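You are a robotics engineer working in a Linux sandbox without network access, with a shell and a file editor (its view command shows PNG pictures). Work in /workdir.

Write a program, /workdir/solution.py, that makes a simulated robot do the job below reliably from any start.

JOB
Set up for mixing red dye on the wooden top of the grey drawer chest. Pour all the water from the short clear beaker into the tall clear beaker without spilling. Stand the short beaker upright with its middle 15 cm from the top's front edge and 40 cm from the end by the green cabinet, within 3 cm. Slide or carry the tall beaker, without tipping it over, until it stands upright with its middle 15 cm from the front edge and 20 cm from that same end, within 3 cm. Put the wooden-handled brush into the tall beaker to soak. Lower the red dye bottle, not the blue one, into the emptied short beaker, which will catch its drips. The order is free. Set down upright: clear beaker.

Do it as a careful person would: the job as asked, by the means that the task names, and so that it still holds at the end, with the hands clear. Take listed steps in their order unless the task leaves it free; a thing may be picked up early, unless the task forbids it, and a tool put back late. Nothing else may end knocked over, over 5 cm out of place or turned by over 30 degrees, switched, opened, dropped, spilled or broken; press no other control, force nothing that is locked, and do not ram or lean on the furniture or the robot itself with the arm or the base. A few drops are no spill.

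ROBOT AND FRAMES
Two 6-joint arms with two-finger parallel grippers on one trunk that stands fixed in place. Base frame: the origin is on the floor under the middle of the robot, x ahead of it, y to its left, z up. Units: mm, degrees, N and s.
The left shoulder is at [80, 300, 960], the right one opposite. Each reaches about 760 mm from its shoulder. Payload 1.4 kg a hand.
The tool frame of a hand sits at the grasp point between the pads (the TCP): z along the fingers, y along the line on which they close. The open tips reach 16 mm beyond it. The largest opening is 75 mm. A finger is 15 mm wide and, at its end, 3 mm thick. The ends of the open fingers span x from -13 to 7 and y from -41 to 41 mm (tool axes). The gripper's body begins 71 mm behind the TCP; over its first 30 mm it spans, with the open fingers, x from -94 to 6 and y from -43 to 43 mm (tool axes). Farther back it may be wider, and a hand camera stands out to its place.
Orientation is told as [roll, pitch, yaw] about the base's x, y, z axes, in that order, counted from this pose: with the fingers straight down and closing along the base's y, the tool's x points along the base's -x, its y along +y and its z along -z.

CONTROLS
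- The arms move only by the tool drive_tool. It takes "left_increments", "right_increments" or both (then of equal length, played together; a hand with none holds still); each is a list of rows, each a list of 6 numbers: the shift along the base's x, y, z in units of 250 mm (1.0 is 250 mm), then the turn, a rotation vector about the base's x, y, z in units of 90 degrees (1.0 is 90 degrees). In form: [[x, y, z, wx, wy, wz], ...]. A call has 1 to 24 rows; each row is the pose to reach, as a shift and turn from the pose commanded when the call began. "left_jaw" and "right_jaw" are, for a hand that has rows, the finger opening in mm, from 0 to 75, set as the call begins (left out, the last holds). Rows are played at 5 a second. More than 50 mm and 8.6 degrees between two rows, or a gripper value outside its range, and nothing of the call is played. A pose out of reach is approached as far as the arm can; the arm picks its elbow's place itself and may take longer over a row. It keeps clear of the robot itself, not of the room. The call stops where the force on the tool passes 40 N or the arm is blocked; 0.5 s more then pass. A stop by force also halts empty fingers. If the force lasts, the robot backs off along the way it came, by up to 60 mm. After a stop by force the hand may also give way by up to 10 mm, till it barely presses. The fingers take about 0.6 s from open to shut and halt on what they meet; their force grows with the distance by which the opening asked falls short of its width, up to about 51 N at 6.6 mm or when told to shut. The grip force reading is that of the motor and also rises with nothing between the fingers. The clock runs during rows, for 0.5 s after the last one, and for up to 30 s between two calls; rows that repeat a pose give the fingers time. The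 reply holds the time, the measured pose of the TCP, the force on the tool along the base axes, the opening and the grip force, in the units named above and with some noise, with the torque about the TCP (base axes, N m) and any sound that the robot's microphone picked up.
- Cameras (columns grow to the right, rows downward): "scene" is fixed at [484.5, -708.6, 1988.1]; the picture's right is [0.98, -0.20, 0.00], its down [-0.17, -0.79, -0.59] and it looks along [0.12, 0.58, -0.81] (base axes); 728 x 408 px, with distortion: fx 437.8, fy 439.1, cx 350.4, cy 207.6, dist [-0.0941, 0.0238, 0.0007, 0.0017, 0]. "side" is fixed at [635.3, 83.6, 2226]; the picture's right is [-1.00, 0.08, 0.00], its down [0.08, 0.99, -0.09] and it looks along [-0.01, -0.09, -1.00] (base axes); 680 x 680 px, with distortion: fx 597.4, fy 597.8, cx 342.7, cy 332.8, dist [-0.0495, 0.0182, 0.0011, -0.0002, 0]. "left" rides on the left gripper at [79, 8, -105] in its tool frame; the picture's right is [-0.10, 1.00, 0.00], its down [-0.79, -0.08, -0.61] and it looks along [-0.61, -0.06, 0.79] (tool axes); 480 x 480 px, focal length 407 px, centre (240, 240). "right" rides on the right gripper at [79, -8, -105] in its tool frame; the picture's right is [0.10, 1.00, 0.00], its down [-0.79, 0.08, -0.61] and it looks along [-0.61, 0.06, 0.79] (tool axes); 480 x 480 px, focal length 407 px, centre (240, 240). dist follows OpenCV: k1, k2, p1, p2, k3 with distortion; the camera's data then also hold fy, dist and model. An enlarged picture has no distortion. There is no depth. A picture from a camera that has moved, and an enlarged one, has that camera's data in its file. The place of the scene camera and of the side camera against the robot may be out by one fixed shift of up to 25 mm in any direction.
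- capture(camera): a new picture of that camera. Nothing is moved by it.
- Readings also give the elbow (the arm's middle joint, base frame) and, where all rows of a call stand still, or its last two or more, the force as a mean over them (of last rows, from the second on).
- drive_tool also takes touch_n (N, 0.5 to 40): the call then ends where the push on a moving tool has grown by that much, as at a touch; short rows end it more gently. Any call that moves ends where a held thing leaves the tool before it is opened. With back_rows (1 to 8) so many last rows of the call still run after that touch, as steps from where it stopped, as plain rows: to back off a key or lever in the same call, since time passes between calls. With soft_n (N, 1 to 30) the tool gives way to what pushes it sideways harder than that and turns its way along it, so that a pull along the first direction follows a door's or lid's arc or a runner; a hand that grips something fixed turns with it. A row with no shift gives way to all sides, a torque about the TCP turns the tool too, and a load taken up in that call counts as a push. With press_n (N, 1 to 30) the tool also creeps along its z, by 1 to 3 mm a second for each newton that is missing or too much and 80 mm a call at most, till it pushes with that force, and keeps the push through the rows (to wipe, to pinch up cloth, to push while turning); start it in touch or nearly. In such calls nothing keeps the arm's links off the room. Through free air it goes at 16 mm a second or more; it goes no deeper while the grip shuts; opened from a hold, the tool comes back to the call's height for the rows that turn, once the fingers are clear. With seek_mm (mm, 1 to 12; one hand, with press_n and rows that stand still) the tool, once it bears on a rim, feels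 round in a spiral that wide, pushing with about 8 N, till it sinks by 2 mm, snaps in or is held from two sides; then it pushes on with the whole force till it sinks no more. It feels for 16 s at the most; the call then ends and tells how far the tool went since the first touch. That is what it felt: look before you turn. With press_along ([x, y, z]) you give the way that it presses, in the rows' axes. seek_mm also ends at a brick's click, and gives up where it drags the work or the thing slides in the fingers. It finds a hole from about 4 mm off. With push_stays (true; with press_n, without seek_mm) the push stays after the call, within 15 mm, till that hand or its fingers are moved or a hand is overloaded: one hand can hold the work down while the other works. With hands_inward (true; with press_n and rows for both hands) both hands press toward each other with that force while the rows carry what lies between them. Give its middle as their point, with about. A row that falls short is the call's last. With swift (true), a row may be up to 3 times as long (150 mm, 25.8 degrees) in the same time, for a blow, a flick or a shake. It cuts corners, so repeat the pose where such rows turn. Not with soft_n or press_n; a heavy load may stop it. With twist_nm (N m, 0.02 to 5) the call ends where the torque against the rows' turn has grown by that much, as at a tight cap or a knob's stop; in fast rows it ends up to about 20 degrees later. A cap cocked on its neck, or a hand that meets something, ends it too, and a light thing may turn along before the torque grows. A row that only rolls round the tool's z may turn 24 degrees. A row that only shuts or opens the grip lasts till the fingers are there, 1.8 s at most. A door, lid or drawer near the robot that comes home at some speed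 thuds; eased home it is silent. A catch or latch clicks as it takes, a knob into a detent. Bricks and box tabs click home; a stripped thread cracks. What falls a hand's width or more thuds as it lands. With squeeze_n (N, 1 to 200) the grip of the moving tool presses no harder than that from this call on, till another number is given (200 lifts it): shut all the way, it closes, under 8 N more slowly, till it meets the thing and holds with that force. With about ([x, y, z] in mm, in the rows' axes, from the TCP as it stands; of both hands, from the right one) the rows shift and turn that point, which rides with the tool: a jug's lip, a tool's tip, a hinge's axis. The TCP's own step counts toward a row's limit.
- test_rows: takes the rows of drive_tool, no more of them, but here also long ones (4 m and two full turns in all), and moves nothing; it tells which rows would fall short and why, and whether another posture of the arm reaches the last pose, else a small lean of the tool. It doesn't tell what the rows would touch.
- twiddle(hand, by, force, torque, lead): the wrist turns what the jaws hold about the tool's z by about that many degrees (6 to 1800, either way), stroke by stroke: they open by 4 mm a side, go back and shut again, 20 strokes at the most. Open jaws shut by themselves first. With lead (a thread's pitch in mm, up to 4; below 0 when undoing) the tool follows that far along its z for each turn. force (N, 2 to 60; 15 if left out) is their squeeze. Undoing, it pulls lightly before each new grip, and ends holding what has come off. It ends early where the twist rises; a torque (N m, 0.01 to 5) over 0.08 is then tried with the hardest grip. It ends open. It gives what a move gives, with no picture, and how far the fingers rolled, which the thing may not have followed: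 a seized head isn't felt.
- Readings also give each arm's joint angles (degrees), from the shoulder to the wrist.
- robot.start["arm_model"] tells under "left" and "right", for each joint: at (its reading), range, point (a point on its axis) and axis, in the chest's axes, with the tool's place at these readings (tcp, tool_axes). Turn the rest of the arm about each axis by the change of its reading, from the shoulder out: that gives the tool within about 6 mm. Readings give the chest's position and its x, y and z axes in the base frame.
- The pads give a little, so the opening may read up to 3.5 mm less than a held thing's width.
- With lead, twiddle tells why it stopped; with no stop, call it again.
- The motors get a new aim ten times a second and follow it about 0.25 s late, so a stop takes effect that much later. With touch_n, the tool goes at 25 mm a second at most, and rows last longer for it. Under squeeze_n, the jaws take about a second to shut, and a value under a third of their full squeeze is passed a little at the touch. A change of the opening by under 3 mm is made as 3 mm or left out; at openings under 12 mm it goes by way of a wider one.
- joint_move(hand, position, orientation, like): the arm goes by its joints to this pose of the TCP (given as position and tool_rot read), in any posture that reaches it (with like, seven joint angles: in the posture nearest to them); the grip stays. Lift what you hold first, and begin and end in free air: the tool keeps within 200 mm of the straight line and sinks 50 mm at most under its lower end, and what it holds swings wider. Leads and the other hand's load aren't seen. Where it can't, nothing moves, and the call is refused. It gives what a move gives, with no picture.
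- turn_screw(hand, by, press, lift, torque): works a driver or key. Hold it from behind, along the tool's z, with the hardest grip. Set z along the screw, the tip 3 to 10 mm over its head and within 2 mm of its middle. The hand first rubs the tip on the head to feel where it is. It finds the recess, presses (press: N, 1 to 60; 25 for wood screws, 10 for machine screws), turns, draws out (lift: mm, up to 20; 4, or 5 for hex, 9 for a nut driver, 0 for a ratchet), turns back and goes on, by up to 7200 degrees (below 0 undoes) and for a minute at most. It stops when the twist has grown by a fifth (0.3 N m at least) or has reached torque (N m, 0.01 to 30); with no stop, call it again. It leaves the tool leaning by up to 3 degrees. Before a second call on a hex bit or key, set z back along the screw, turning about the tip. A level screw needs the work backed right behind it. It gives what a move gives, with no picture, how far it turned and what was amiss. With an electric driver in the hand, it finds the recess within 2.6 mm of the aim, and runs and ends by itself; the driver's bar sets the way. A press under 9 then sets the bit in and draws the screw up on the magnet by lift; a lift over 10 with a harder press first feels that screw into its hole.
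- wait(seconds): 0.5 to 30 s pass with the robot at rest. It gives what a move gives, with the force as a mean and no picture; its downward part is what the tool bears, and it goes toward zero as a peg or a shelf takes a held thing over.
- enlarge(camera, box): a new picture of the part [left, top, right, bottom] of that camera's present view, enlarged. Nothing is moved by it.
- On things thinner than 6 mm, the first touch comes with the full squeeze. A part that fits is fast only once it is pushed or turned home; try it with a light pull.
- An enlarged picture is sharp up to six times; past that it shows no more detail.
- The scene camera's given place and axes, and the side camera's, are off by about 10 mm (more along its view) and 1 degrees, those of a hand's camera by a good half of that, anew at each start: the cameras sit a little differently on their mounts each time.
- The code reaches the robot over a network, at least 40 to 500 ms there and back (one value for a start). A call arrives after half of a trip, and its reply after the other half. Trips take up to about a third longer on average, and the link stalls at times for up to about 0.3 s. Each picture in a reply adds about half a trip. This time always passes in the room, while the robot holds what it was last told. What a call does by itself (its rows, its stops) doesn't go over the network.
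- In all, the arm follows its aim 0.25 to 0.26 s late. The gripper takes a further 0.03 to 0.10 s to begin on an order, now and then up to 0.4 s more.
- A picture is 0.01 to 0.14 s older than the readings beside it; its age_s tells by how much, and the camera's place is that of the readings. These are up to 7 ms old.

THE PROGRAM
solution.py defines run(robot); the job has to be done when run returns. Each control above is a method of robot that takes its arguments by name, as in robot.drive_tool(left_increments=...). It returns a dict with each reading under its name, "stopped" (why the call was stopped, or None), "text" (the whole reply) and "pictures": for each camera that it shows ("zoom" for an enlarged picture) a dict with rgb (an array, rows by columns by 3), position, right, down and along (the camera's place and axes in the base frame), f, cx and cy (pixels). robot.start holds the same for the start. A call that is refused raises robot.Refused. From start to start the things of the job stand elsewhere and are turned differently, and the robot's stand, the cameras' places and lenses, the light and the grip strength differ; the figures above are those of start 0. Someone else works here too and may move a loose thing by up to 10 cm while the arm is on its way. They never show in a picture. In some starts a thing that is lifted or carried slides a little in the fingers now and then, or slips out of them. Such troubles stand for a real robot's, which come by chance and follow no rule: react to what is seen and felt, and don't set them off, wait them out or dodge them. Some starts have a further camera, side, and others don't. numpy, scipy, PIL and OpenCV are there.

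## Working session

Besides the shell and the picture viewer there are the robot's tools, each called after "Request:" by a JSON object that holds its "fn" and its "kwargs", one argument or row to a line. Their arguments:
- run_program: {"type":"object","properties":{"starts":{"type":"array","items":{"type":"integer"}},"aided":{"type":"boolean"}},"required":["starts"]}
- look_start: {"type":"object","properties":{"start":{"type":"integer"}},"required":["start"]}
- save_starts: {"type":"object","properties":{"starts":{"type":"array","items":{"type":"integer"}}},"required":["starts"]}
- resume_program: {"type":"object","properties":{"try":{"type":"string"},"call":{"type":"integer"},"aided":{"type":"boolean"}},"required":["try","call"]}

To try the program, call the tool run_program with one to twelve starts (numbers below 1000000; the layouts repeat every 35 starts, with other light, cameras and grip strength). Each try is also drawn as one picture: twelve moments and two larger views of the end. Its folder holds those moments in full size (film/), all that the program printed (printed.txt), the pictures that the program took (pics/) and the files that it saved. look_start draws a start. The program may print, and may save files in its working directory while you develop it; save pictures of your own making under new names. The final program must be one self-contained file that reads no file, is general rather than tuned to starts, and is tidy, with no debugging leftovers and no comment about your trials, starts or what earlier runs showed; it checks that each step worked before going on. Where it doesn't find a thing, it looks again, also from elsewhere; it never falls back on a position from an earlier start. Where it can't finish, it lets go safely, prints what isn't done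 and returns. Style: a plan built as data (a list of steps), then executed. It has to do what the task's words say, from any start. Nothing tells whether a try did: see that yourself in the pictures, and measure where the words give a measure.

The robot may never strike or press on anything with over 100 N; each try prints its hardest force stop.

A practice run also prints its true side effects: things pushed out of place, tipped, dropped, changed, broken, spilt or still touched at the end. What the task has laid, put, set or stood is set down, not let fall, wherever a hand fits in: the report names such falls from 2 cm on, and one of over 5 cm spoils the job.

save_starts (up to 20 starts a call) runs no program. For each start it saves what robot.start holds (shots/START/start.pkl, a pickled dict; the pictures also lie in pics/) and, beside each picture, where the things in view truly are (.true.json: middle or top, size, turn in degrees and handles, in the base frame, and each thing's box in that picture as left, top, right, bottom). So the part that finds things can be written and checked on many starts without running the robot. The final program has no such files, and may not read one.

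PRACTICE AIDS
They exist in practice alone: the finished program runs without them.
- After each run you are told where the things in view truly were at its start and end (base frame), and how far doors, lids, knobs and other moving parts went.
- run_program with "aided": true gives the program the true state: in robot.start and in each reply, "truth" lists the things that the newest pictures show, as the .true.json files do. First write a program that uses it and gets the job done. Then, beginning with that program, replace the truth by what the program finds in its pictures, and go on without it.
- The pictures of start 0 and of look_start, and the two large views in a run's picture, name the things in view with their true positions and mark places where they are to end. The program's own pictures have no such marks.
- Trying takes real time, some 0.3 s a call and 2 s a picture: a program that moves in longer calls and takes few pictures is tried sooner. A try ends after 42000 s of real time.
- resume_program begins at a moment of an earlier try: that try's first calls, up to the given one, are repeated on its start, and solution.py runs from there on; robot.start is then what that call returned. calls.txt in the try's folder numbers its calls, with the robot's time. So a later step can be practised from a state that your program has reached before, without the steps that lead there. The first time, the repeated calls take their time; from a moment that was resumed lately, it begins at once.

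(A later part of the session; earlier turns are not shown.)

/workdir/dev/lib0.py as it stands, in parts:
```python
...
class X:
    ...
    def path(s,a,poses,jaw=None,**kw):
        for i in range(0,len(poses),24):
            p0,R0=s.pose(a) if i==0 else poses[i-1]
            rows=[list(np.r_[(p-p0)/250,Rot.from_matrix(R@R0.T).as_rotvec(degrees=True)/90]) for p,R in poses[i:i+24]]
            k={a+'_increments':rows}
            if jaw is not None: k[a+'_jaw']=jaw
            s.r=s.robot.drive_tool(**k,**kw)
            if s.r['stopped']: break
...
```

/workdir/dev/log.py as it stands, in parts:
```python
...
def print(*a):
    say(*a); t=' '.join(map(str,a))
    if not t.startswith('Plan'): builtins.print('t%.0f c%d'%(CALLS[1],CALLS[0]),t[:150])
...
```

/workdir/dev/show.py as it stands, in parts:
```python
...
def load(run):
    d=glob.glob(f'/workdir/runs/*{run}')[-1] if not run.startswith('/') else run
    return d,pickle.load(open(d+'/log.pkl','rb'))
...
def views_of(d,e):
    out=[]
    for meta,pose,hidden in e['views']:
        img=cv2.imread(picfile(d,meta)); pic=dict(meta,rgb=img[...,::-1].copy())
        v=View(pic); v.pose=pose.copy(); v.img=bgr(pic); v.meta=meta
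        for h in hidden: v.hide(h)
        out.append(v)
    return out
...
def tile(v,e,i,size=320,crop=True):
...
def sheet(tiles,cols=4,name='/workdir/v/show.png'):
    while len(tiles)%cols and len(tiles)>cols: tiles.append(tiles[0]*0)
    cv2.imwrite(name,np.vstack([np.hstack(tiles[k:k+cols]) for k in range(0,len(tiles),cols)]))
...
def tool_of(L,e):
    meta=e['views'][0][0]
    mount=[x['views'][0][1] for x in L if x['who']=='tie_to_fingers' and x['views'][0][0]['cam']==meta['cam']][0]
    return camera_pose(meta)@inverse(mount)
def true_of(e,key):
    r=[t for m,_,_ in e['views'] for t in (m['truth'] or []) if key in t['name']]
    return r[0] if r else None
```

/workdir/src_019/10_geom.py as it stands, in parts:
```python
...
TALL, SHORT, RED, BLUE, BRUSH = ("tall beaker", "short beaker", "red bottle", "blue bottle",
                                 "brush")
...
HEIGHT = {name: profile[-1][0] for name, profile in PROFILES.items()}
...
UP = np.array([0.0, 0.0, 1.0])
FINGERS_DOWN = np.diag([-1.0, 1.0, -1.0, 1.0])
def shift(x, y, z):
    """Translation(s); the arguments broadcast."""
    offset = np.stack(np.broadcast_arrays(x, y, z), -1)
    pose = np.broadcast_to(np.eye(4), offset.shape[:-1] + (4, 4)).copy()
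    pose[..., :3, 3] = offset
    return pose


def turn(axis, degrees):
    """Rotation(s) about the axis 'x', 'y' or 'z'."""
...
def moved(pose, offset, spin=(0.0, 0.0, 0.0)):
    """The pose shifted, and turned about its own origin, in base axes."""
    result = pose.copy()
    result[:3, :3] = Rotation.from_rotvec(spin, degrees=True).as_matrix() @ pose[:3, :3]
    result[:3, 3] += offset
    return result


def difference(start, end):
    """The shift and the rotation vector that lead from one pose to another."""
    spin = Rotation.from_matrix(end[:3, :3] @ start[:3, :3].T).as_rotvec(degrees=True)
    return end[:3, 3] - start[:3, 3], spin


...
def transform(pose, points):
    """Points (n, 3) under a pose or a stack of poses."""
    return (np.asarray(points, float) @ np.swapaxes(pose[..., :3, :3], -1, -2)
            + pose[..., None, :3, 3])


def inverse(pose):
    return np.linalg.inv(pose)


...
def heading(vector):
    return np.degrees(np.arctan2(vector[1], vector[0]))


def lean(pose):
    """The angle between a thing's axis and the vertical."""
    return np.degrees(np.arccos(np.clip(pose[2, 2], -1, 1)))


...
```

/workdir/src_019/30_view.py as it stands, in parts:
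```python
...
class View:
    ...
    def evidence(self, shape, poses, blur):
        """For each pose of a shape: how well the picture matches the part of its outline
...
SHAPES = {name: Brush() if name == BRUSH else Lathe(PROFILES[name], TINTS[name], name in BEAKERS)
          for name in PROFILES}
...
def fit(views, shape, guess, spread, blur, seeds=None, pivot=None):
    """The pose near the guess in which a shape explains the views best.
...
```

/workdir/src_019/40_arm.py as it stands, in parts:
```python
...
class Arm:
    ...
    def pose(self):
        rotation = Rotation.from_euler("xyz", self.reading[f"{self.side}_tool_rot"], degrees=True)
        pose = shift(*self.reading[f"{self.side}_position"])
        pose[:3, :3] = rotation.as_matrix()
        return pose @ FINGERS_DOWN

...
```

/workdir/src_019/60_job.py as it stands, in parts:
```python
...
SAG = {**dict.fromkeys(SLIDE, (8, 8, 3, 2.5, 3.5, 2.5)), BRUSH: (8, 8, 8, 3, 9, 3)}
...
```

View /workdir/v/show.png

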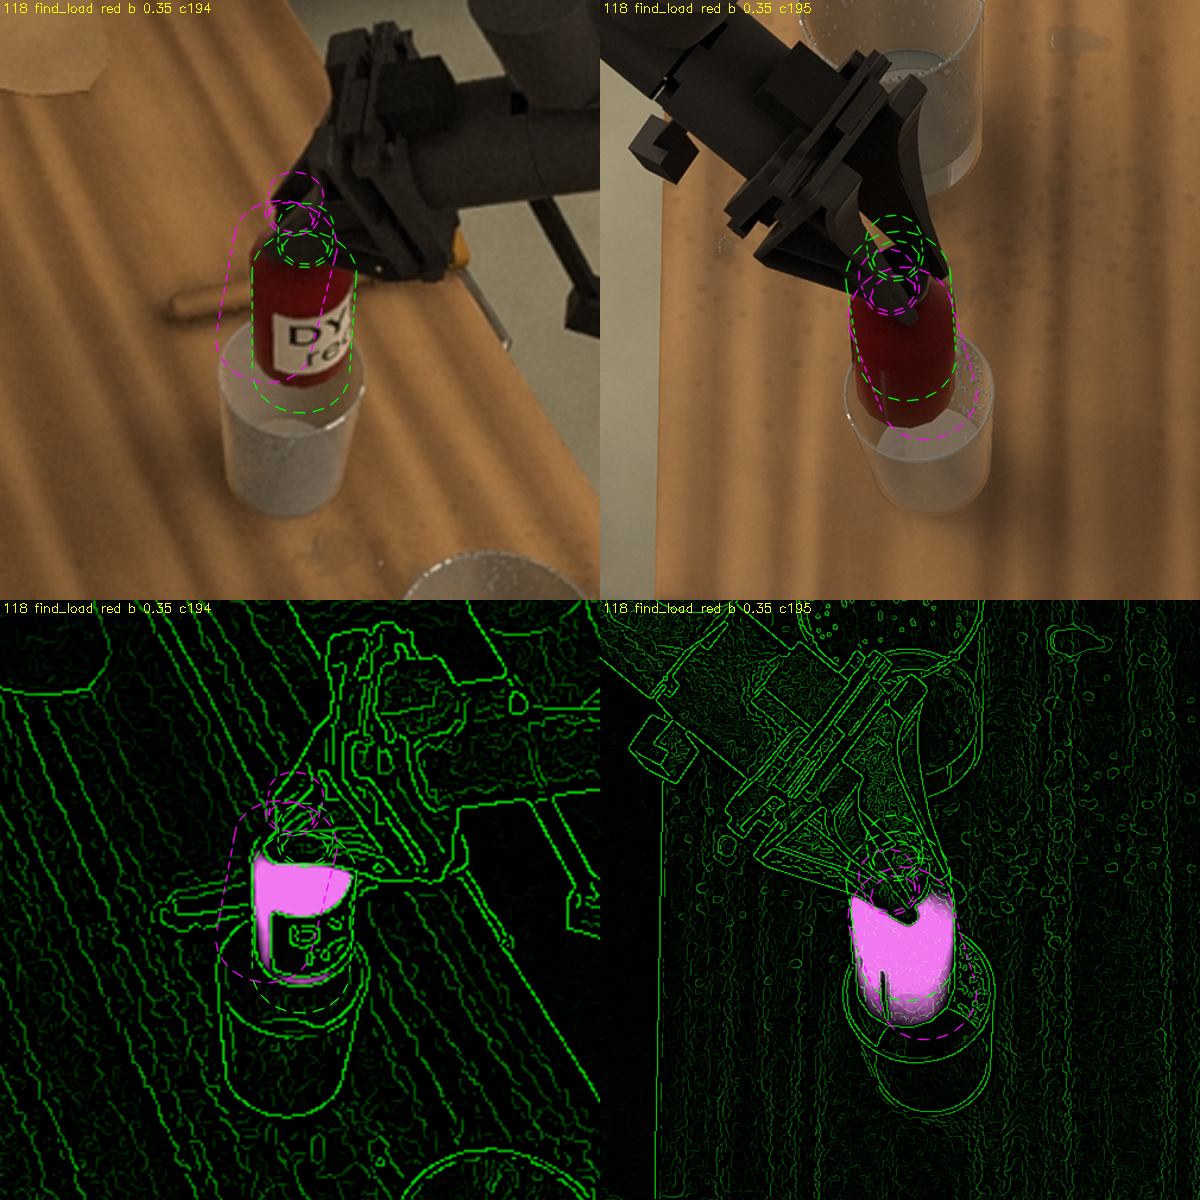

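```bash
cd /workdir/dev; export OMP_NUM_THREADS=1 OPENBLAS_NUM_THREADS=1; cat > t_b88.py <<'E'
from show import *
d,L=load('019_start88'); e=L[118]
V=views_of(d,e)
for dy in range(0,-30,-3):
    p=moved(e['pose'],(0,dy,0))
    s=fit(V,SHAPES[RED],p,(3,0.3,2,2,2,0),2.0)
    print(dy,round(s.match,2),round(s.in_sight,2),transform(s.pose,[(0,0,65)]).round(1),s.pose[:2,2].round(2),[np.round(v.evidence(SHAPES[RED],s.pose[None],b)[0],2) for b in (5,1.5) for v in V])
print(e['guess'][:2,2],e['spread'],e['pivot'].round(2))
E
python3 t_b88.py
```

```text
0 0.35 1.56 [[ 498.5   43.1 1101.6]] [0.03 0.03] [array([0.35]), array([0.59]), array([0.27]), array([0.43])]
-3 0.34 1.56 [[ 498.7   40.2 1100.1]] [0.05 0.07] [array([0.34]), array([0.6]), array([0.23]), array([0.45])]
-6 0.34 1.51 [[ 499.3   37.3 1101.4]] [0.04 0.12] [array([0.38]), array([0.63]), array([0.19]), array([0.48])]
-9 0.31 1.54 [[ 499.9   33.7 1100.8]] [0.07 0.11] [array([0.38]), array([0.64]), array([0.09]), array([0.51])]
-12 0.3 1.45 [[ 500.    30.9 1102. ]] [0.06 0.07] [array([0.29]), array([0.62]), array([0.07]), array([0.51])]
-15 0.33 1.46 [[ 499.8   28.3 1101.6]] [0.06 0.02] [array([0.2]), array([0.62]), array([0.05]), array([0.56])]
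-18 0.3 1.54 [[ 500.8   25.5 1105.2]] [0.07 0.  ] [array([0.1]), array([0.61]), array([0.05]), array([0.53])]
-21 0.19 1.56 [[ 499.8   22.3 1102.8]] [0.03 0.04] [array([0.12]), array([0.41]), array([0.11]), array([0.26])]
-24 0.21 1.63 [[ 500.2   19.  1098.9]] [0.04 0.02] [array([0.04]), array([0.36]), array([0.09]), array([0.31])]
-27 0.2 1.68 [[ 500.4   16.  1103.2]] [0.04 0.02] [array([0.05]), array([0.36]), array([0.1]), array([0.3])]
[-0.0840057   0.05862164] [8.  8.  3.  2.5 3.5 2.5] [[ 8.7000e-01  5.0000e-01  0.0000e+00  5.0320e+02]
 [-5.0000e-01  8.7000e-01  0.0000e+00  2.3300e+01]
 [ 0.0000e+00  0.0000e+00  1.0000e+00  1.1599e+03]
 [ 0.0000e+00  0.0000e+00  0.0000e+00  1.0000e+00]]
```

```bash
cd /workdir/dev; export OMP_NUM_THREADS=1 OPENBLAS_NUM_THREADS=1; head -24 ../runs/019_start88/log.txt | cut -c1-140; SZ=728 python3 show.py 019_start88 3 5
```

```text
    0 tie_to_fingers fingers m 0.72/2.00 [1.2, 2.2, -1.2, -0.3, 0.3, 0.1]
    1 tie_to_fingers fingers m 0.89/1.93 [6.1, 2.2, -11.8, -0.3, -0.1, -0.1]
    2 find_top top m 0.76/0.78 [71.7, -94.5, 14.5, 0.1, 0.3, 2.6]
    3 find_top top m 0.76/0.78 [0.2, -0.2, -0.5, -0.0, 0.2, -0.0]
    4 find_top top m 0.85/1.00 [72.5, -98.5, -5.1, -0.0, -0.3, 1.9]
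    5 find_top top m 0.85/1.00 [0.1, 0.1, -0.0, 0.1, 0.1, 0.0]
  realign [0. 0. 0.]
      6 search short 0.61/2.00 d526
      7 search tall  0.58/2.00 d798
      8 search red b 0.39/2.00 d377
      9 search blue  0.36/2.00 d456
      10 search brush 0.60/2.00 d510
Plan: set the tall beaker aside; stand the tall beaker at its place; pour the water and stand the short beaker at its place; put the red bot
== set the tall beaker aside: right pitch 55 cost 23
      11 confirm short 0.62/2.00 d0
      12 confirm tall  0.59/2.00 d0
      13 confirm red b 0.39/2.00 d0
      14 confirm blue  0.35/2.00 d0
      15 confirm brush 0.61/2.00 d0
    16 sight tall beaker m 0.65/0.61 [5.6, 5.8, 6.8, 4.5, -2.0, 0.0]
  realign [3.8 1.8 6.6]
== set the tall beaker aside: right pitch 58 cost 18
  settle right t61 c19 [644, -354, 1101] err [0, 1, -1, 0, 0, 0] lead [-3, -1, 7, 0, -1, 0] w 40.0
    17 sight tall beaker m 0.66/0.24 [5.8, 0.5, 4.0, -0.3, -0.5, 0.0]
```

View /workdir/v/show.png

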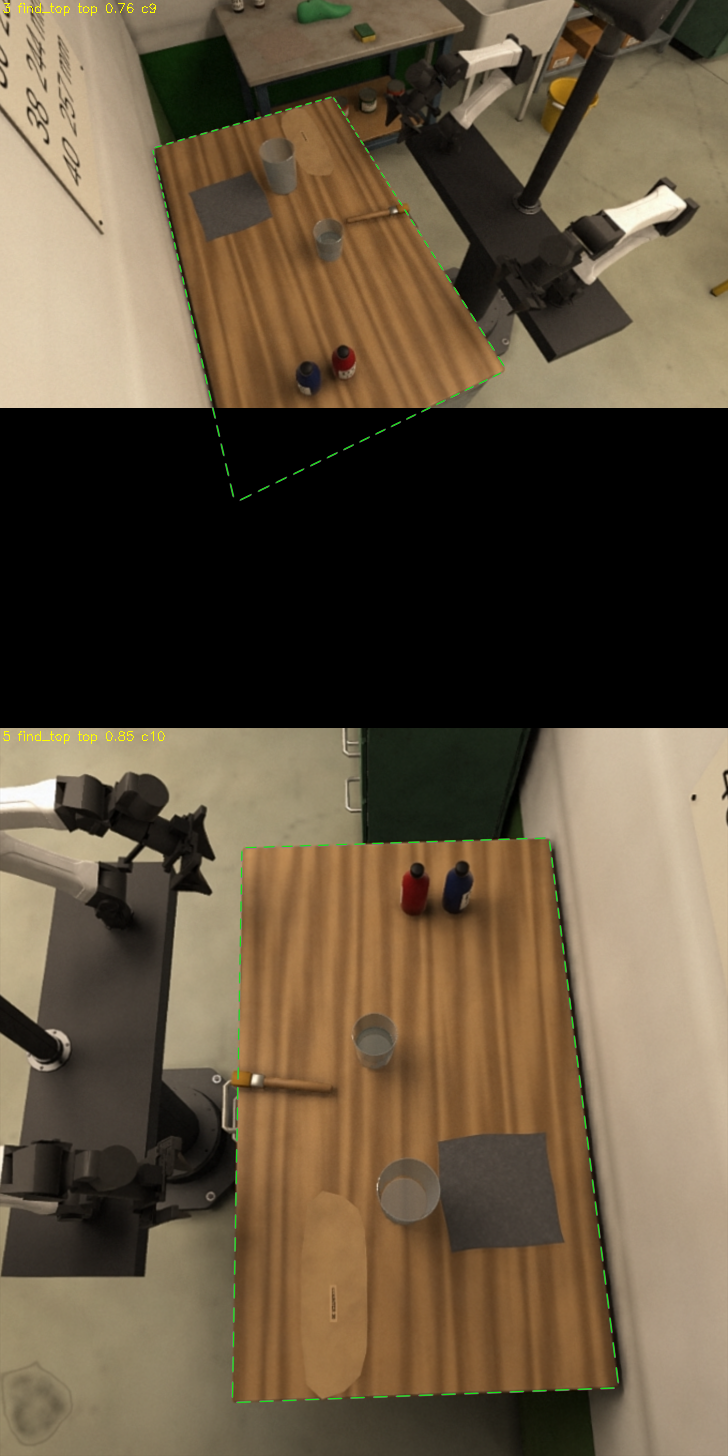

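```bash
cd /workdir/dev; export OMP_NUM_THREADS=1 OPENBLAS_NUM_THREADS=1; cat > t_b88.py <<'E'
from show import *
d,L=load('019_start88'); e=L[118]
V=views_of(d,e)
s=fit(V,SHAPES[RED],moved(e['pose'],(0,-16,0)),(3,0.3,2,2,2,0),2.0)
s1=fit(V[:1],SHAPES[RED],s.pose,(8,8,1,3,3,0),4.0); print(s1.match,s1.in_sight,np.concatenate(difference(s.pose,s1.pose)).round(1))
f=dict(e,pose=s.pose,guess=s1.pose)
T=[tile(v,f,118,600) for v in V]
for v in V: v.img=(v.img*np.where(np.isfinite(v.cover),0.4,1)[...,None]+np.isfinite(v.cover)[...,None]*np.array([80,0,0])).astype(np.uint8)
e2=[x for x in L[119:] if x['name']==SHORT][0]
sheet(T+[tile(v,dict(f,name=SHORT,pose=e2['guess'],guess=e2['guess']),118,600) for v in V],2)
E
python3 t_b88.py
```

```text
0.4853341923114932 0.5845415941779265 [-7.1  1.5  0.2 -0.3 -0.2  0. ]
```

View /workdir/v/show.png

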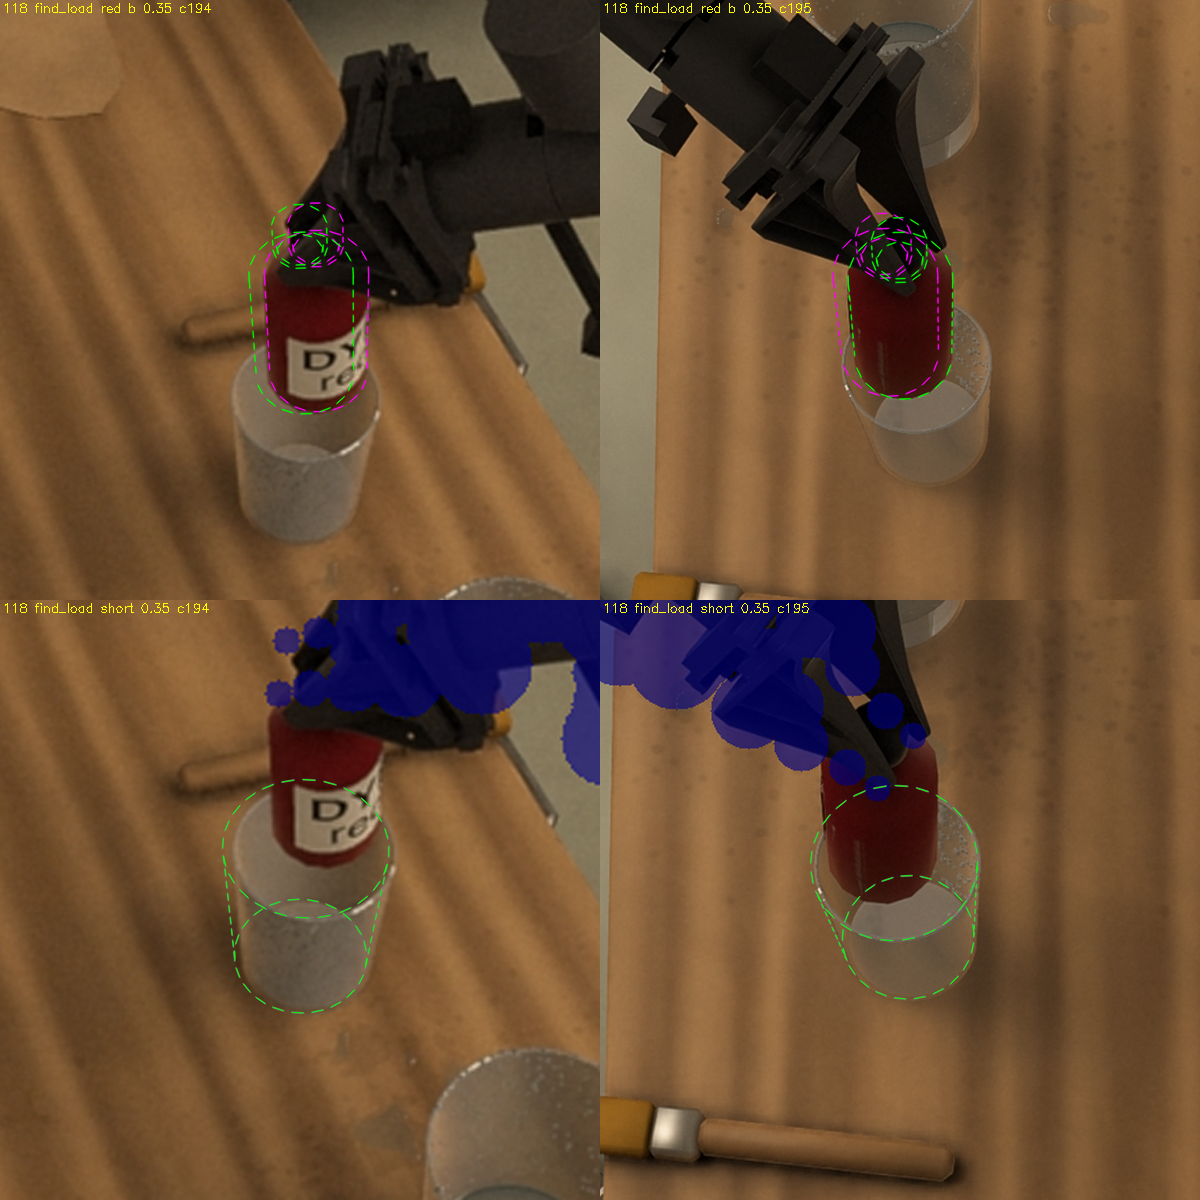

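```bash
cd /workdir/dev; export OMP_NUM_THREADS=1 OPENBLAS_NUM_THREADS=1; cat > t_loads2.py <<'E'
from show import *
K={TALL:'measuring',SHORT:'rinse',RED:'dye',BRUSH:'brush'}
out=[]
for d in sorted(glob.glob('/workdir/runs/%s_*'%sys.argv[1])):
    if not os.path.exists(d+'/log.pkl'): continue
    _,L=load(d); tt=None
    for i,e in enumerate(L):
        t=true_of(e,'chest top')
        if t and tt is None: tt=shift(*t['top'] if 'top' in t else t['centre'])@turn('z',t['yaw'])@shift(-530.,-320.,0.)
        if e['who']!='find_load' or e['views'][0][0]['cam'] not in('scene','side') or len(e['views'])<2: continue
        n=e['name']
        if not np.allclose(e['spread'][:2],SAG[n][:2]): continue
        loc=lambda p:transform(inverse(e['top'])@p,[(0,0,HEIGHT[n]/2)])[0]
        T=[transform(inverse(tt),[t['centre']])[0] for m,_,_ in e['views'] for t in (m['truth'] or []) if K[n] in t['name']]
        if not T: continue
        T=min(T,key=lambda p:np.linalg.norm(p-loc(e['pose'])))
        V=views_of(d,e)
        S=[fit([v],SHAPES[n],e['guess'],e['spread'],5.0,pivot=e['pivot']) for v in V]
        out.append(dict(run=d[-12:],i=i,n=n,z=T[2],guess=loc(e['guess'])-T,joint=(loc(e['pose'])-T,e['match'],e['share']),single=[(loc(s.pose)-T,s.match,s.in_sight) for s in S]))
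pickle.dump(out,open('/tmp/loads_%s.pkl'%sys.argv[1],'wb'))
E
(python3 t_loads2.py 018 & python3 t_loads2.py 019; wait); cat > t_loads3.py <<'E'
import pickle,numpy as np,glob
R=sum((pickle.load(open(f,'rb')) for f in glob.glob('/tmp/loads_*.pkl')),[])
SURE={'tall beaker':.38,'short beaker':.38,'red bottle':.3,'brush':.36}
def ok(r,s): return s[0] if s[1]>SURE[r['n']] and s[2]>.15 else r['guess']
def mean(r):
    w=np.array([max(s[1]-SURE[r['n']],0)*s[2] for s in r['single']]+[1e-6]); return w@np.array([s[0] for s in r['single']]+[r['guess']])/w.sum()
M={'guess':lambda r:r['guess'],'joint':lambda r:ok(r,r['joint']),'scene':lambda r:ok(r,r['single'][0]),'side':lambda r:ok(r,r['single'][1]),'best':lambda r:ok(r,max(r['single'],key=lambda s:(s[1]-.2)*s[2])),'mean':mean}
for n in SURE:
  for hi in (0,1):
    X=[r for r in R if r['n']==n and (r['z']>120)==hi]
    if not X: continue
    print(n,'high' if hi else 'low',len(X))
    for k,f in M.items():
        e=np.array([f(r) for r in X]); h=np.hypot(e[:,0],e[:,1]); print('   %-6s xy rms %.1f top3 %s  z %.1f+-%.1f'%(k,np.sqrt((h**2).mean()),np.sort(h)[-3:].round(),e[:,2].mean(),e[:,2].std()))
E
python3 t_loads3.py
```

```text
tall beaker low 72
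   guess  xy rms 11.5 top3 [22. 23. 35.]  z 3.0+-8.0
   joint  xy rms 4.3 top3 [ 7.  9. 23.]  z -2.3+-4.2
   scene  xy rms 5.0 top3 [10. 10. 10.]  z -0.6+-4.6
   side   xy rms 4.7 top3 [11. 12. 15.]  z 1.0+-5.1
   best   xy rms 4.4 top3 [10. 10. 10.]  z 0.3+-4.3
   mean   xy rms 3.8 top3 [8. 8. 9.]  z 0.2+-4.1
tall beaker high 2
   guess  xy rms 5.7 top3 [4. 7.]  z -15.4+-4.1
   joint  xy rms 2.7 top3 [1. 4.]  z -10.9+-2.0
   scene  xy rms 3.8 top3 [3. 4.]  z -9.0+-0.8
   side   xy rms 2.2 top3 [2. 3.]  z -5.4+-1.2
   best   xy rms 2.2 top3 [2. 3.]  z -5.4+-1.2
   mean   xy rms 2.7 top3 [2. 3.]  z -6.9+-0.4
short beaker low 50
   guess  xy rms 8.3 top3 [14. 15. 21.]  z 1.9+-6.0
   joint  xy rms 3.3 top3 [ 5.  6. 10.]  z -3.2+-4.8
   scene  xy rms 5.1 top3 [ 8.  9. 11.]  z 0.3+-5.2
   side   xy rms 4.1 top3 [ 8. 11. 14.]  z 2.4+-5.5
   best   xy rms 4.6 top3 [ 9. 11. 11.]  z 1.3+-5.1
   mean   xy rms 3.4 top3 [ 8.  8. 11.]  z 1.3+-4.9
short beaker high 45
   guess  xy rms 8.4 top3 [17. 18. 21.]  z 0.3+-4.7
   joint  xy rms 4.3 top3 [ 8.  8. 11.]  z -3.3+-4.0
   scene  xy rms 6.6 top3 [13. 14. 18.]  z -1.4+-6.1
   side   xy rms 4.1 top3 [7. 8. 9.]  z 0.1+-5.0
   best   xy rms 4.7 top3 [ 8.  9. 10.]  z -0.0+-5.2
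   mean   xy rms 4.1 top3 [8. 9. 9.]  z -0.5+-4.7
red bottle low 31
   guess  xy rms 7.7 top3 [12. 12. 15.]  z 2.1+-4.6
   joint  xy rms 4.5 top3 [ 6.  7. 12.]  z -0.2+-4.8
   scene  xy rms 5.9 top3 [10. 11. 14.]  z -0.2+-3.8
   side   xy rms 7.7 top3 [17. 18. 23.]  z 2.6+-5.4
   best   xy rms 5.9 top3 [11. 14. 16.]  z 0.9+-5.0
   mean   xy rms 4.4 top3 [7. 8. 8.]  z 0.8+-4.0
red bottle high 22
   guess  xy rms 9.5 top3 [15. 18. 18.]  z 1.0+-6.6
   joint  xy rms 5.1 top3 [ 6.  6. 17.]  z -1.0+-5.4
   scene  xy rms 5.7 top3 [10. 10. 12.]  z -1.0+-6.8
   side   xy rms 4.4 top3 [7. 9. 9.]  z 2.7+-6.5
   best   xy rms 4.8 top3 [ 9.  9. 12.]  z 1.4+-8.4
   mean   xy rms 4.3 top3 [7. 7. 8.]  z 1.1+-7.0
brush low 30
   guess  xy rms 7.8 top3 [11. 12. 19.]  z 1.3+-3.0
   joint  xy rms 2.8 top3 [4. 5. 5.]  z -1.3+-3.3
   scene  xy rms 6.3 top3 [11. 11. 15.]  z 1.2+-7.0
   side   xy rms 3.6 top3 [6. 7. 7.]  z 4.2+-6.1
   best   xy rms 3.9 top3 [6. 7. 7.]  z 3.4+-6.2
   mean   xy rms 3.2 top3 [5. 5. 7.]  z 2.9+-5.0
brush high 20
   guess  xy rms 12.7 top3 [16. 20. 23.]  z 0.2+-12.1
   joint  xy rms 8.8 top3 [13. 15. 17.]  z -0.4+-8.7
   scene  xy rms 11.2 top3 [20. 20. 23.]  z -2.7+-8.5
   side   xy rms 11.8 top3 [14. 16. 33.]  z -0.5+-11.1
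   best   xy rms 9.4 top3 [17. 20. 20.]  z -2.1+-8.9
   mean   xy rms 10.0 top3 [20. 20. 21.]  z -1.7+-8.7
```

```bash
cd /workdir/dev; export OMP_NUM_THREADS=1 OPENBLAS_NUM_THREADS=1; cat > t_wide.py <<'E'
from show import *
T=[]
for run,i in [('016_start29',137),('018_start80',17),('018_start96',17),('019_start87',17),('019_start90',17),('019_start90',34),('019_start87',59),('017_start20',17)]:
    d,L=load(run); e=L[i]; V=views_of(d,e); n=e['name']
    for spread in (11,):
        turns = np.full(3, 0.8 + spread / 12) * (1, 1, 0)
        s=fit(V,SHAPES[n],e['guess'],(spread, spread, min(spread, 7), *turns), 2 + spread / 4)
        F=turn('z',heading(tool_of(L,e)[:,1])-90)[:3,:3]; top=[(0,0,HEIGHT[n]-10)]
        print(run,e['who'],n,'%.2f -> %.2f/%.2f'%(e['match'],s.match,s.in_sight),(F.T@(transform(s.pose,top)-transform(e['guess'],top))[0]).round())
        T.append(tile(V[0],dict(e,pose=s.pose,match=s.match),i))
sheet(T)
E
python3 t_wide.py
```

```text
016_start29 sight short beaker 0.15 -> 0.20/0.44 [-1. 12.  7.]
018_start80 sight tall beaker 0.07 -> 0.13/0.21 [-12.   7.   0.]
018_start96 sight tall beaker 0.45 -> 0.45/0.28 [ 3. -4. -1.]
019_start87 sight tall beaker 0.33 -> 0.70/0.30 [-6. -3. 24.]
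019_start90 sight tall beaker 0.08 -> 0.21/0.17 [-16. -12.   3.]
019_start90 sight tall beaker 0.20 -> 0.67/0.28 [  4. -17.  23.]
019_start87 sight short beaker 0.50 -> 0.79/0.48 [-19.  -6.  12.]
017_start20 sight tall beaker 0.53 -> 0.53/0.25 [ 3. 10.  1.]
```

View /workdir/v/show.png

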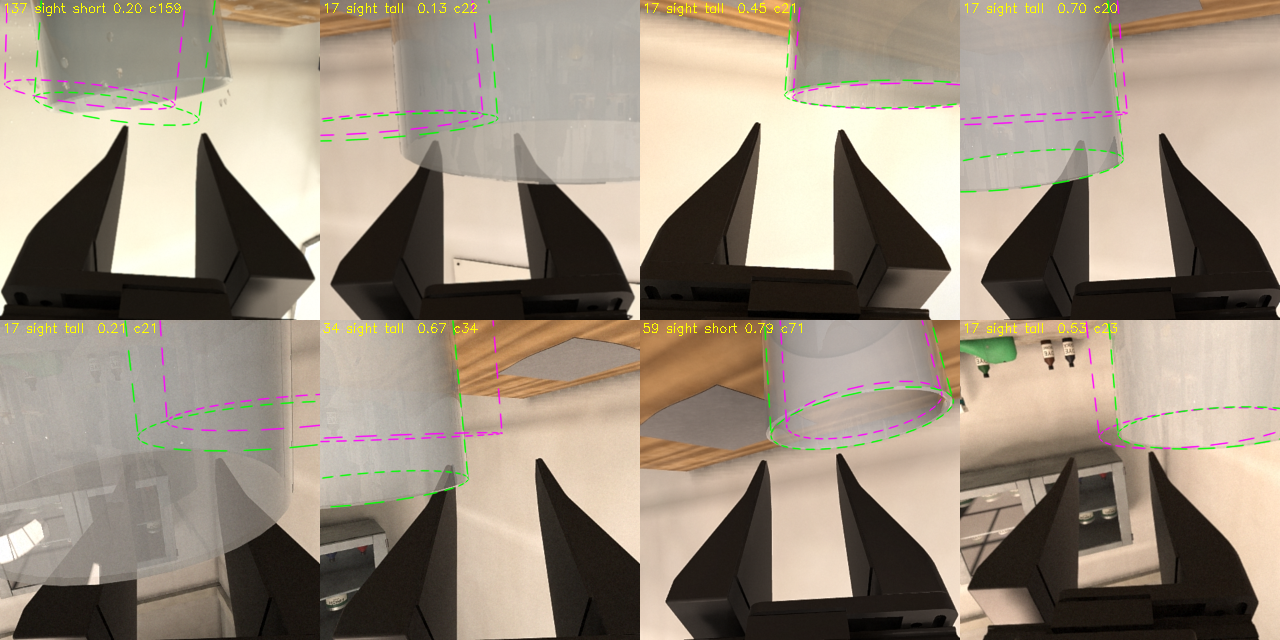

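```bash
cd /workdir/dev; export OMP_NUM_THREADS=1 OPENBLAS_NUM_THREADS=1; cat > t_pairs2.py <<'E'
from show import *
rows=[]
for d in sorted(glob.glob('/workdir/runs/%s_*'%sys.argv[1])):
    if not os.path.exists(d+'/log.pkl'): continue
    _,L=load(d)
    S=[(i,e) for i,e in enumerate(L) if e['who']=='sight']
    for (i,a),(j,b) in zip(S,S[1:]):
        if a['spread'][0]<8 or b['spread'][0]>5 or a['name']!=b['name']: continue
        n=a['name']; V=views_of(d,b); W={}
        for spread in (7,10):
            turns = np.full(3, 0.8 + spread / 12) * (1, 1, 3 if lean(b['guess']) > 45 else 0)
            s=fit(V,SHAPES[n],b['guess'],(spread, spread, min(spread, 7), *turns), 2 + spread / 4); W[spread]=(s.pose,s.match,s.in_sight)
        W[4]=(b['pose'],b['match'],b['share'])
        rows.append(dict(run=d[-12:],i=i,n=n,ta=tool_of(L,a),tb=tool_of(L,b),guess=a['guess'],level=a['top'][2,3]-920,a=a['pose'],W=W))
pickle.dump(rows,open('/tmp/pairs_%s.pkl'%sys.argv[2],'wb'))
E
(python3 t_pairs2.py "01[68]" a & python3 t_pairs2.py "01[79]" b; wait); cat > t_pairs3.py <<'E'
from show import *
R=sum((pickle.load(open(f,'rb')) for f in glob.glob('/tmp/pairs_*.pkl')),[])
X=[]
for r in R:
    n=r['n']; top=[(0,0,HEIGHT[n]-10 if n!=BRUSH else 167)]; P=lambda p:transform(p,top)[0]
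    F=turn('z',heading(r['tb'][:,1])-90)[:3,:3]
    d=[F.T@(P(r['W'][s][0])-P(r['W'][4][0])) for s in (7,10)]
    if max(map(np.linalg.norm,d))>4: print(r['run'],r['i']+1,n,[round(r['W'][s][1],2) for s in (4,7,10)],round(r['W'][4][2],2),d[0].round(),d[1].round())
    if n==BRUSH or r['W'][10][1]<0.44: continue
    spin=np.degrees(np.cross(r['a'][:3,2],UP)); t=r['ta'][:3,3]
    pc=t+Rotation.from_rotvec(spin,degrees=True).apply(P(r['a'])-t)
    g=P(r['guess'])[2]-r['level']
    X.append((P(r['a'])[2]-g,pc[2]-g,P(r['W'][10][0])[2]-g,n==RED,r['tb'][2,3]-r['ta'][2,3],lean(r['tb']@FINGERS_DOWN)-lean(r['ta']@FINGERS_DOWN)))
X=np.array(X,float); print(len(X))
for nm,p in dict(zero=0*X[:,0],raw=X[:,0],corr=X[:,1],half=X[:,0]/2,asym=np.maximum(X[:,0],X[:,0]/2),asym3=np.maximum(X[:,0],X[:,0]/3),pos=np.maximum(X[:,0],0)).items():
    e=X[:,2]-p; print(nm,e.mean().round(1),e.std().round(1),np.sort(e)[:4].round(),np.sort(e)[-6:].round())
print(X[np.argsort(X[:,0])][:25].round())
E
python3 t_pairs3.py
```

```text
019_start101 127 brush [np.float64(0.73), np.float64(0.66), np.float64(0.22)] 0.11 [ 7.  0. -7.] [  6.   8. -22.]
/019_start71 17 tall beaker [np.float64(0.65), np.float64(0.64), np.float64(0.64)] 0.22 [ 3. -0.  0.] [ 6. -0.  1.]
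/019_start71 132 brush [np.float64(0.81), np.float64(0.82), np.float64(0.83)] 0.09 [ 2. -1. -4.] [ 3. -1. -5.]
/019_start75 160 red bottle [np.float64(0.78), np.float64(0.77), np.float64(0.77)] 0.52 [ 8. -0.  4.] [ 9. -0.  4.]
/019_start75 184 brush [np.float64(0.92), np.float64(0.94), np.float64(0.93)] 0.11 [ 2.  1. -4.] [ 6.  1. -7.]
/019_start77 17 tall beaker [np.float64(0.63), np.float64(0.68), np.float64(0.63)] 0.21 [ 7. -3.  5.] [11. -3.  5.]
/019_start77 42 tall beaker [np.float64(0.7), np.float64(0.72), np.float64(0.71)] 0.28 [ 7. -0. -3.] [ 8. -0. -3.]
/019_start77 67 short beaker [np.float64(0.73), np.float64(0.74), np.float64(0.65)] 0.34 [ 8. -0. -1.] [ 8. -3. -1.]
/019_start77 132 brush [np.float64(0.94), np.float64(0.92), np.float64(0.89)] 0.07 [12.  2. -6.] [13.  2. -6.]
/019_start78 17 tall beaker [np.float64(0.72), np.float64(0.72), np.float64(0.75)] 0.28 [-0. -0. -0.] [ 4. -2. -1.]
/019_start78 127 brush [np.float64(0.9), np.float64(0.9), np.float64(0.84)] 0.1 [-0. -0.  0.] [ 14.  -0. -17.]
/019_start83 42 tall beaker [np.float64(0.69), np.float64(0.7), np.float64(0.7)] 0.28 [-1.  0.  0.] [ 9. -1. -1.]
/019_start83 132 brush [np.float64(0.87), np.float64(0.88), np.float64(0.8)] 0.11 [-3.  1.  5.] [ 8. -3. -8.]
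/019_start86 42 tall beaker [np.float64(0.75), np.float64(0.76), np.float64(0.7)] 0.27 [ 1.  1. -0.] [21. -2. -2.]
/019_start86 133 brush [np.float64(0.89), np.float64(0.89), np.float64(0.88)] 0.09 [ 3.  0. -4.] [ 3.  0. -4.]
/019_start87 17 tall beaker [np.float64(0.33), np.float64(0.71), np.float64(0.7)] 0.28 [-1.  0. 13.] [-3.  1. 13.]
/019_start87 59 short beaker [np.float64(0.5), np.float64(0.8), np.float64(0.78)] 0.5 [-10.  -7.   3.] [-13.  -9.   4.]
/019_start87 170 brush [np.float64(0.98), np.float64(0.98), np.float64(0.96)] 0.1 [-0.  0.  1.] [ 8. -3. -9.]
/019_start87 190 brush [np.float64(0.98), np.float64(0.93), np.float64(0.94)] 0.12 [  9.  -5. -14.] [  8.  -5. -13.]
/019_start87 210 brush [np.float64(0.96), np.float64(0.94), np.float64(0.95)] 0.1 [ 13.  -4. -10.] [ 13.  -4. -10.]
/019_start88 17 tall beaker [np.float64(0.66), np.float64(0.67), np.float64(0.67)] 0.24 [ 8.  2. -0.] [10.  2. -0.]
/019_start88 68 short beaker [np.float64(0.76), np.float64(0.74), np.float64(0.76)] 0.47 [-4. -2.  0.] [-1. -0.  0.]
/019_start88 148 brush [np.float64(0.78), np.float64(0.73), np.float64(0.2)] 0.08 [ 3. -2. -2.] [ 11. -16. -10.]
/019_start90 17 tall beaker [np.float64(0.08), np.float64(0.17), np.float64(0.19)] 0.18 [  6. -11.  -1.] [-11.  -9.  -3.]
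/019_start90 34 tall beaker [np.float64(0.2), np.float64(0.66), np.float64(0.66)] 0.27 [  1. -22.  26.] [  2. -22.  26.]
/019_start90 51 tall beaker [np.float64(0.84), np.float64(0.83), np.float64(0.8)] 0.25 [ 3. -1. -1.] [15. -1. -1.]
/019_start90 76 short beaker [np.float64(0.8), np.float64(0.8), np.float64(0.74)] 0.42 [ 1.  0. -0.] [ 6. -0. -2.]
/019_start90 117 red bottle [np.float64(0.71), np.float64(0.71), np.float64(0.71)] 0.55 [3. 0. 1.] [10.  1.  4.]
/019_start90 141 brush [np.float64(0.89), np.float64(0.82), np.float64(0.78)] 0.12 [ 4.  0. -7.] [ 5. -0. -8.]
/019_start96 29 tall beaker [np.float64(0.67), np.float64(0.67), np.float64(0.68)] 0.31 [ 3.  0. -0.] [13. -1. -1.]
/019_start96 95 red bottle [np.float64(0.83), np.float64(0.76), np.float64(0.79)] 0.68 [ 6. -1.  0.] [ 4. -0.  0.]
/019_start96 119 brush [np.float64(0.91), np.float64(0.91), np.float64(0.85)] 0.1 [ 1. -0. -2.] [12. -1. -9.]
/019_start97 108 red bottle [np.float64(0.68), np.float64(0.68), np.float64(0.74)] 0.55 [3. 0. 1.] [13. -1.  6.]
/016_start27 57 red bottle [np.float64(0.75), np.float64(0.79), np.float64(0.79)] 0.62 [ 5. -0.  1.] [ 5. -0.  1.]
/016_start27 103 brush [np.float64(0.78), np.float64(0.76), np.float64(0.76)] 0.1 [ 2.  1. -3.] [ 2. -0. -3.]
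/016_start29 17 tall beaker [np.float64(0.72), np.float64(0.69), np.float64(0.71)] 0.28 [0. 2. 0.] [8. 2. 1.]
/016_start29 137 short beaker [np.float64(0.15), np.float64(0.21), np.float64(0.23)] 0.33 [-4. 17.  8.] [-4. 16.  8.]
s/016_start5 67 tall beaker [np.float64(0.79), np.float64(0.8), np.float64(0.78)] 0.26 [ 1.  0. -0.] [23. -2.  0.]
s/016_start5 133 red bottle [np.float64(0.68), np.float64(0.68), np.float64(0.68)] 0.56 [ 4. -0.  2.] [ 2. -0.  1.]
s/016_start9 43 tall beaker [np.float64(0.67), np.float64(0.65), np.float64(0.65)] 0.25 [ 7. -0.  2.] [ 8. -0.  2.]
s/016_start9 60 tall beaker [np.float64(0.64), np.float64(0.64), np.float64(0.65)] 0.24 [ 6. -0.  1.] [11. -1.  2.]
s/016_start9 148 brush [np.float64(0.96), np.float64(0.95), np.float64(0.95)] 0.1 [ 10.  -4. -11.] [ 13.  -5. -13.]
018_start101 17 tall beaker [np.float64(0.66), np.float64(0.65), np.float64(0.65)] 0.24 [13. -2.  2.] [ 5. -1.  1.]
/018_start73 41 short beaker [np.float64(0.69), np.float64(0.6), np.float64(0.61)] 0.44 [ 6.  0. -1.] [ 6.  1. -0.]
/018_start73 108 brush [np.float64(0.88), np.float64(0.9), np.float64(0.9)] 0.1 [ 2.  1. -5.] [ 4.  0. -6.]
/018_start77 17 tall beaker [np.float64(0.63), np.float64(0.62), np.float64(0.62)] 0.2 [9. 0. 1.] [9. 1. 1.]
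/018_start77 41 tall beaker [np.float64(0.78), np.float64(0.78), np.float64(0.69)] 0.31 [-1. -0.  0.] [ 5.  3. -1.]
/018_start77 105 red bottle [np.float64(0.66), np.float64(0.64), np.float64(0.63)] 0.59 [ 4. -0.  1.] [ 4. -0.  1.]
/018_start80 17 tall beaker [np.float64(0.07), np.float64(0.1), np.float64(0.12)] 0.25 [-9.  5. -2.] [-13.   5.  -2.]
/018_start80 58 tall beaker [np.float64(0.81), np.float64(0.81), np.float64(0.83)] 0.3 [ 1. -0.  0.] [ 4.  1. -1.]
/018_start80 122 red bottle [np.float64(0.69), np.float64(0.71), np.float64(0.78)] 0.68 [-2.  0. -0.] [-8.  1. -1.]
/018_start80 146 brush [np.float64(0.76), np.float64(0.77), np.float64(0.79)] 0.1 [-0. -0.  0.] [ 13.  -2. -16.]
/018_start82 129 brush [np.float64(0.7), np.float64(0.59), np.float64(0.6)] 0.11 [ 3. -0. -5.] [ 1. -0. -3.]
/018_start86 117 tall beaker [np.float64(0.63), np.float64(0.64), np.float64(0.67)] 0.3 [0. 0. 0.] [ 4. -0. -1.]
/018_start89 17 brush [np.float64(0.79), np.float64(0.84), np.float64(0.86)] 0.59 [-1. -0.  4.] [-0. -1.  3.]
/018_start89 103 brush [np.float64(0.96), np.float64(0.9), np.float64(0.92)] 0.08 [ 9.  0. -7.] [10.  1. -8.]
/018_start90 17 tall beaker [np.float64(0.61), np.float64(0.62), np.float64(0.62)] 0.24 [4. 0. 1.] [5. 0. 1.]
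/018_start90 41 short beaker [np.float64(0.76), np.float64(0.76), np.float64(0.76)] 0.34 [ 9.  0. -2.] [20.  1. -4.]
/018_start90 98 red bottle [np.float64(0.72), np.float64(0.77), np.float64(0.8)] 0.55 [6. 1. 2.] [7. 1. 2.]
/018_start92 41 short beaker [np.float64(0.57), np.float64(0.55), np.float64(0.54)] 0.42 [ 1. -0. -0.] [ 3.  2. -1.]
/018_start92 106 red bottle [np.float64(0.7), np.float64(0.73), np.float64(0.75)] 0.55 [ 9. -1.  4.] [ 9. -1.  4.]
/018_start95 17 tall beaker [np.float64(0.71), np.float64(0.71), np.float64(0.71)] 0.26 [ 3.  0. -0.] [ 9. -0. -1.]
/018_start95 81 red bottle [np.float64(0.78), np.float64(0.8), np.float64(0.77)] 0.59 [ 6. -1.  2.] [ 4. -1.  2.]
/018_start96 34 tall beaker [np.float64(0.63), np.float64(0.65), np.float64(0.64)] 0.28 [ 2. -2. -0.] [ 6. -2. -0.]
/018_start96 162 red bottle [np.float64(0.78), np.float64(0.75), np.float64(0.76)] 0.62 [0. 0. 0.] [ 5. -1.  1.]
/018_start96 186 brush [np.float64(0.92), np.float64(0.92), np.float64(0.9)] 0.1 [ 3.  1. -5.] [ 4.  2. -8.]
/018_start99 41 tall beaker [np.float64(0.67), np.float64(0.64), np.float64(0.68)] 0.26 [ 9.  1. -0.] [ 8. -1. -0.]
113
zero 0.6 9.2 [-24. -20. -18. -17.] [15. 15. 16. 16. 25. 26.]
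raw 3.0 4.4 [-6. -5. -4. -4.] [ 9.  9. 10. 12. 23. 24.]
corr 3.0 3.9 [-11.  -4.  -3.  -2.] [10. 12. 12. 13. 15. 16.]
half 1.8 4.8 [-15.  -7.  -7.  -6.] [10. 11. 11. 14. 15. 16.]
asym 0.2 3.9 [-15.  -7.  -7.  -6.] [ 7.  7.  7.  8. 11. 14.]
asym3 -0.7 4.5 [-18. -11. -10. -10.] [ 7.  7.  7.  7.  8. 11.]
pos -2.6 6.2 [-24. -20. -18. -17.] [6. 6. 6. 7. 7. 8.]
[[-28. -21. -20.   0. -40.  -8.]
 [-24. -16.  -1.   0. -28.   3.]
 [-24. -18. -15.   0. -26.  -4.]
 [-24. -15. -13.   0. -42.  16.]
 [-23. -17. -18.   0. -29.  -4.]
 [-21. -18. -14.   1. -52.  -2.]
 [-21. -20. -13.   1. -61.  -0.]
 [-20. -16. -17.   1. -55.  18.]
 [-20. -11.   5.   0. -38.   6.]
 [-19. -14.  -7.   0. -21.  -9.]
 [-18. -13. -24.   0. -17.   4.]
 [-18. -13. -11.   1. -61.   6.]
 [-17. -17. -13.   1. -49.  19.]
 [-17. -15. -16.   0. -10.   8.]
 [-17. -14. -10.   1. -41.   9.]
 [-15. -10.  -9.   0. -17.   5.]
 [-14. -12.  -5.   0. -23.  -3.]
 [-14. -10.  -6.   0. -13.  -3.]
 [-13.  -9.  -7.   0. -25.   8.]
 [-13.  -9. -10.   0. -10.  -2.]
 [-13. -13. -12.   1. -46.  19.]
 [-13.  -9.  -8.   0. -38.   1.]
 [-13. -12.  -8.   1. -44.  -0.]
 [-12. -11.  -8.   1. -42.  -0.]
 [-12. -11.  -8.   1. -39.   4.]]
```

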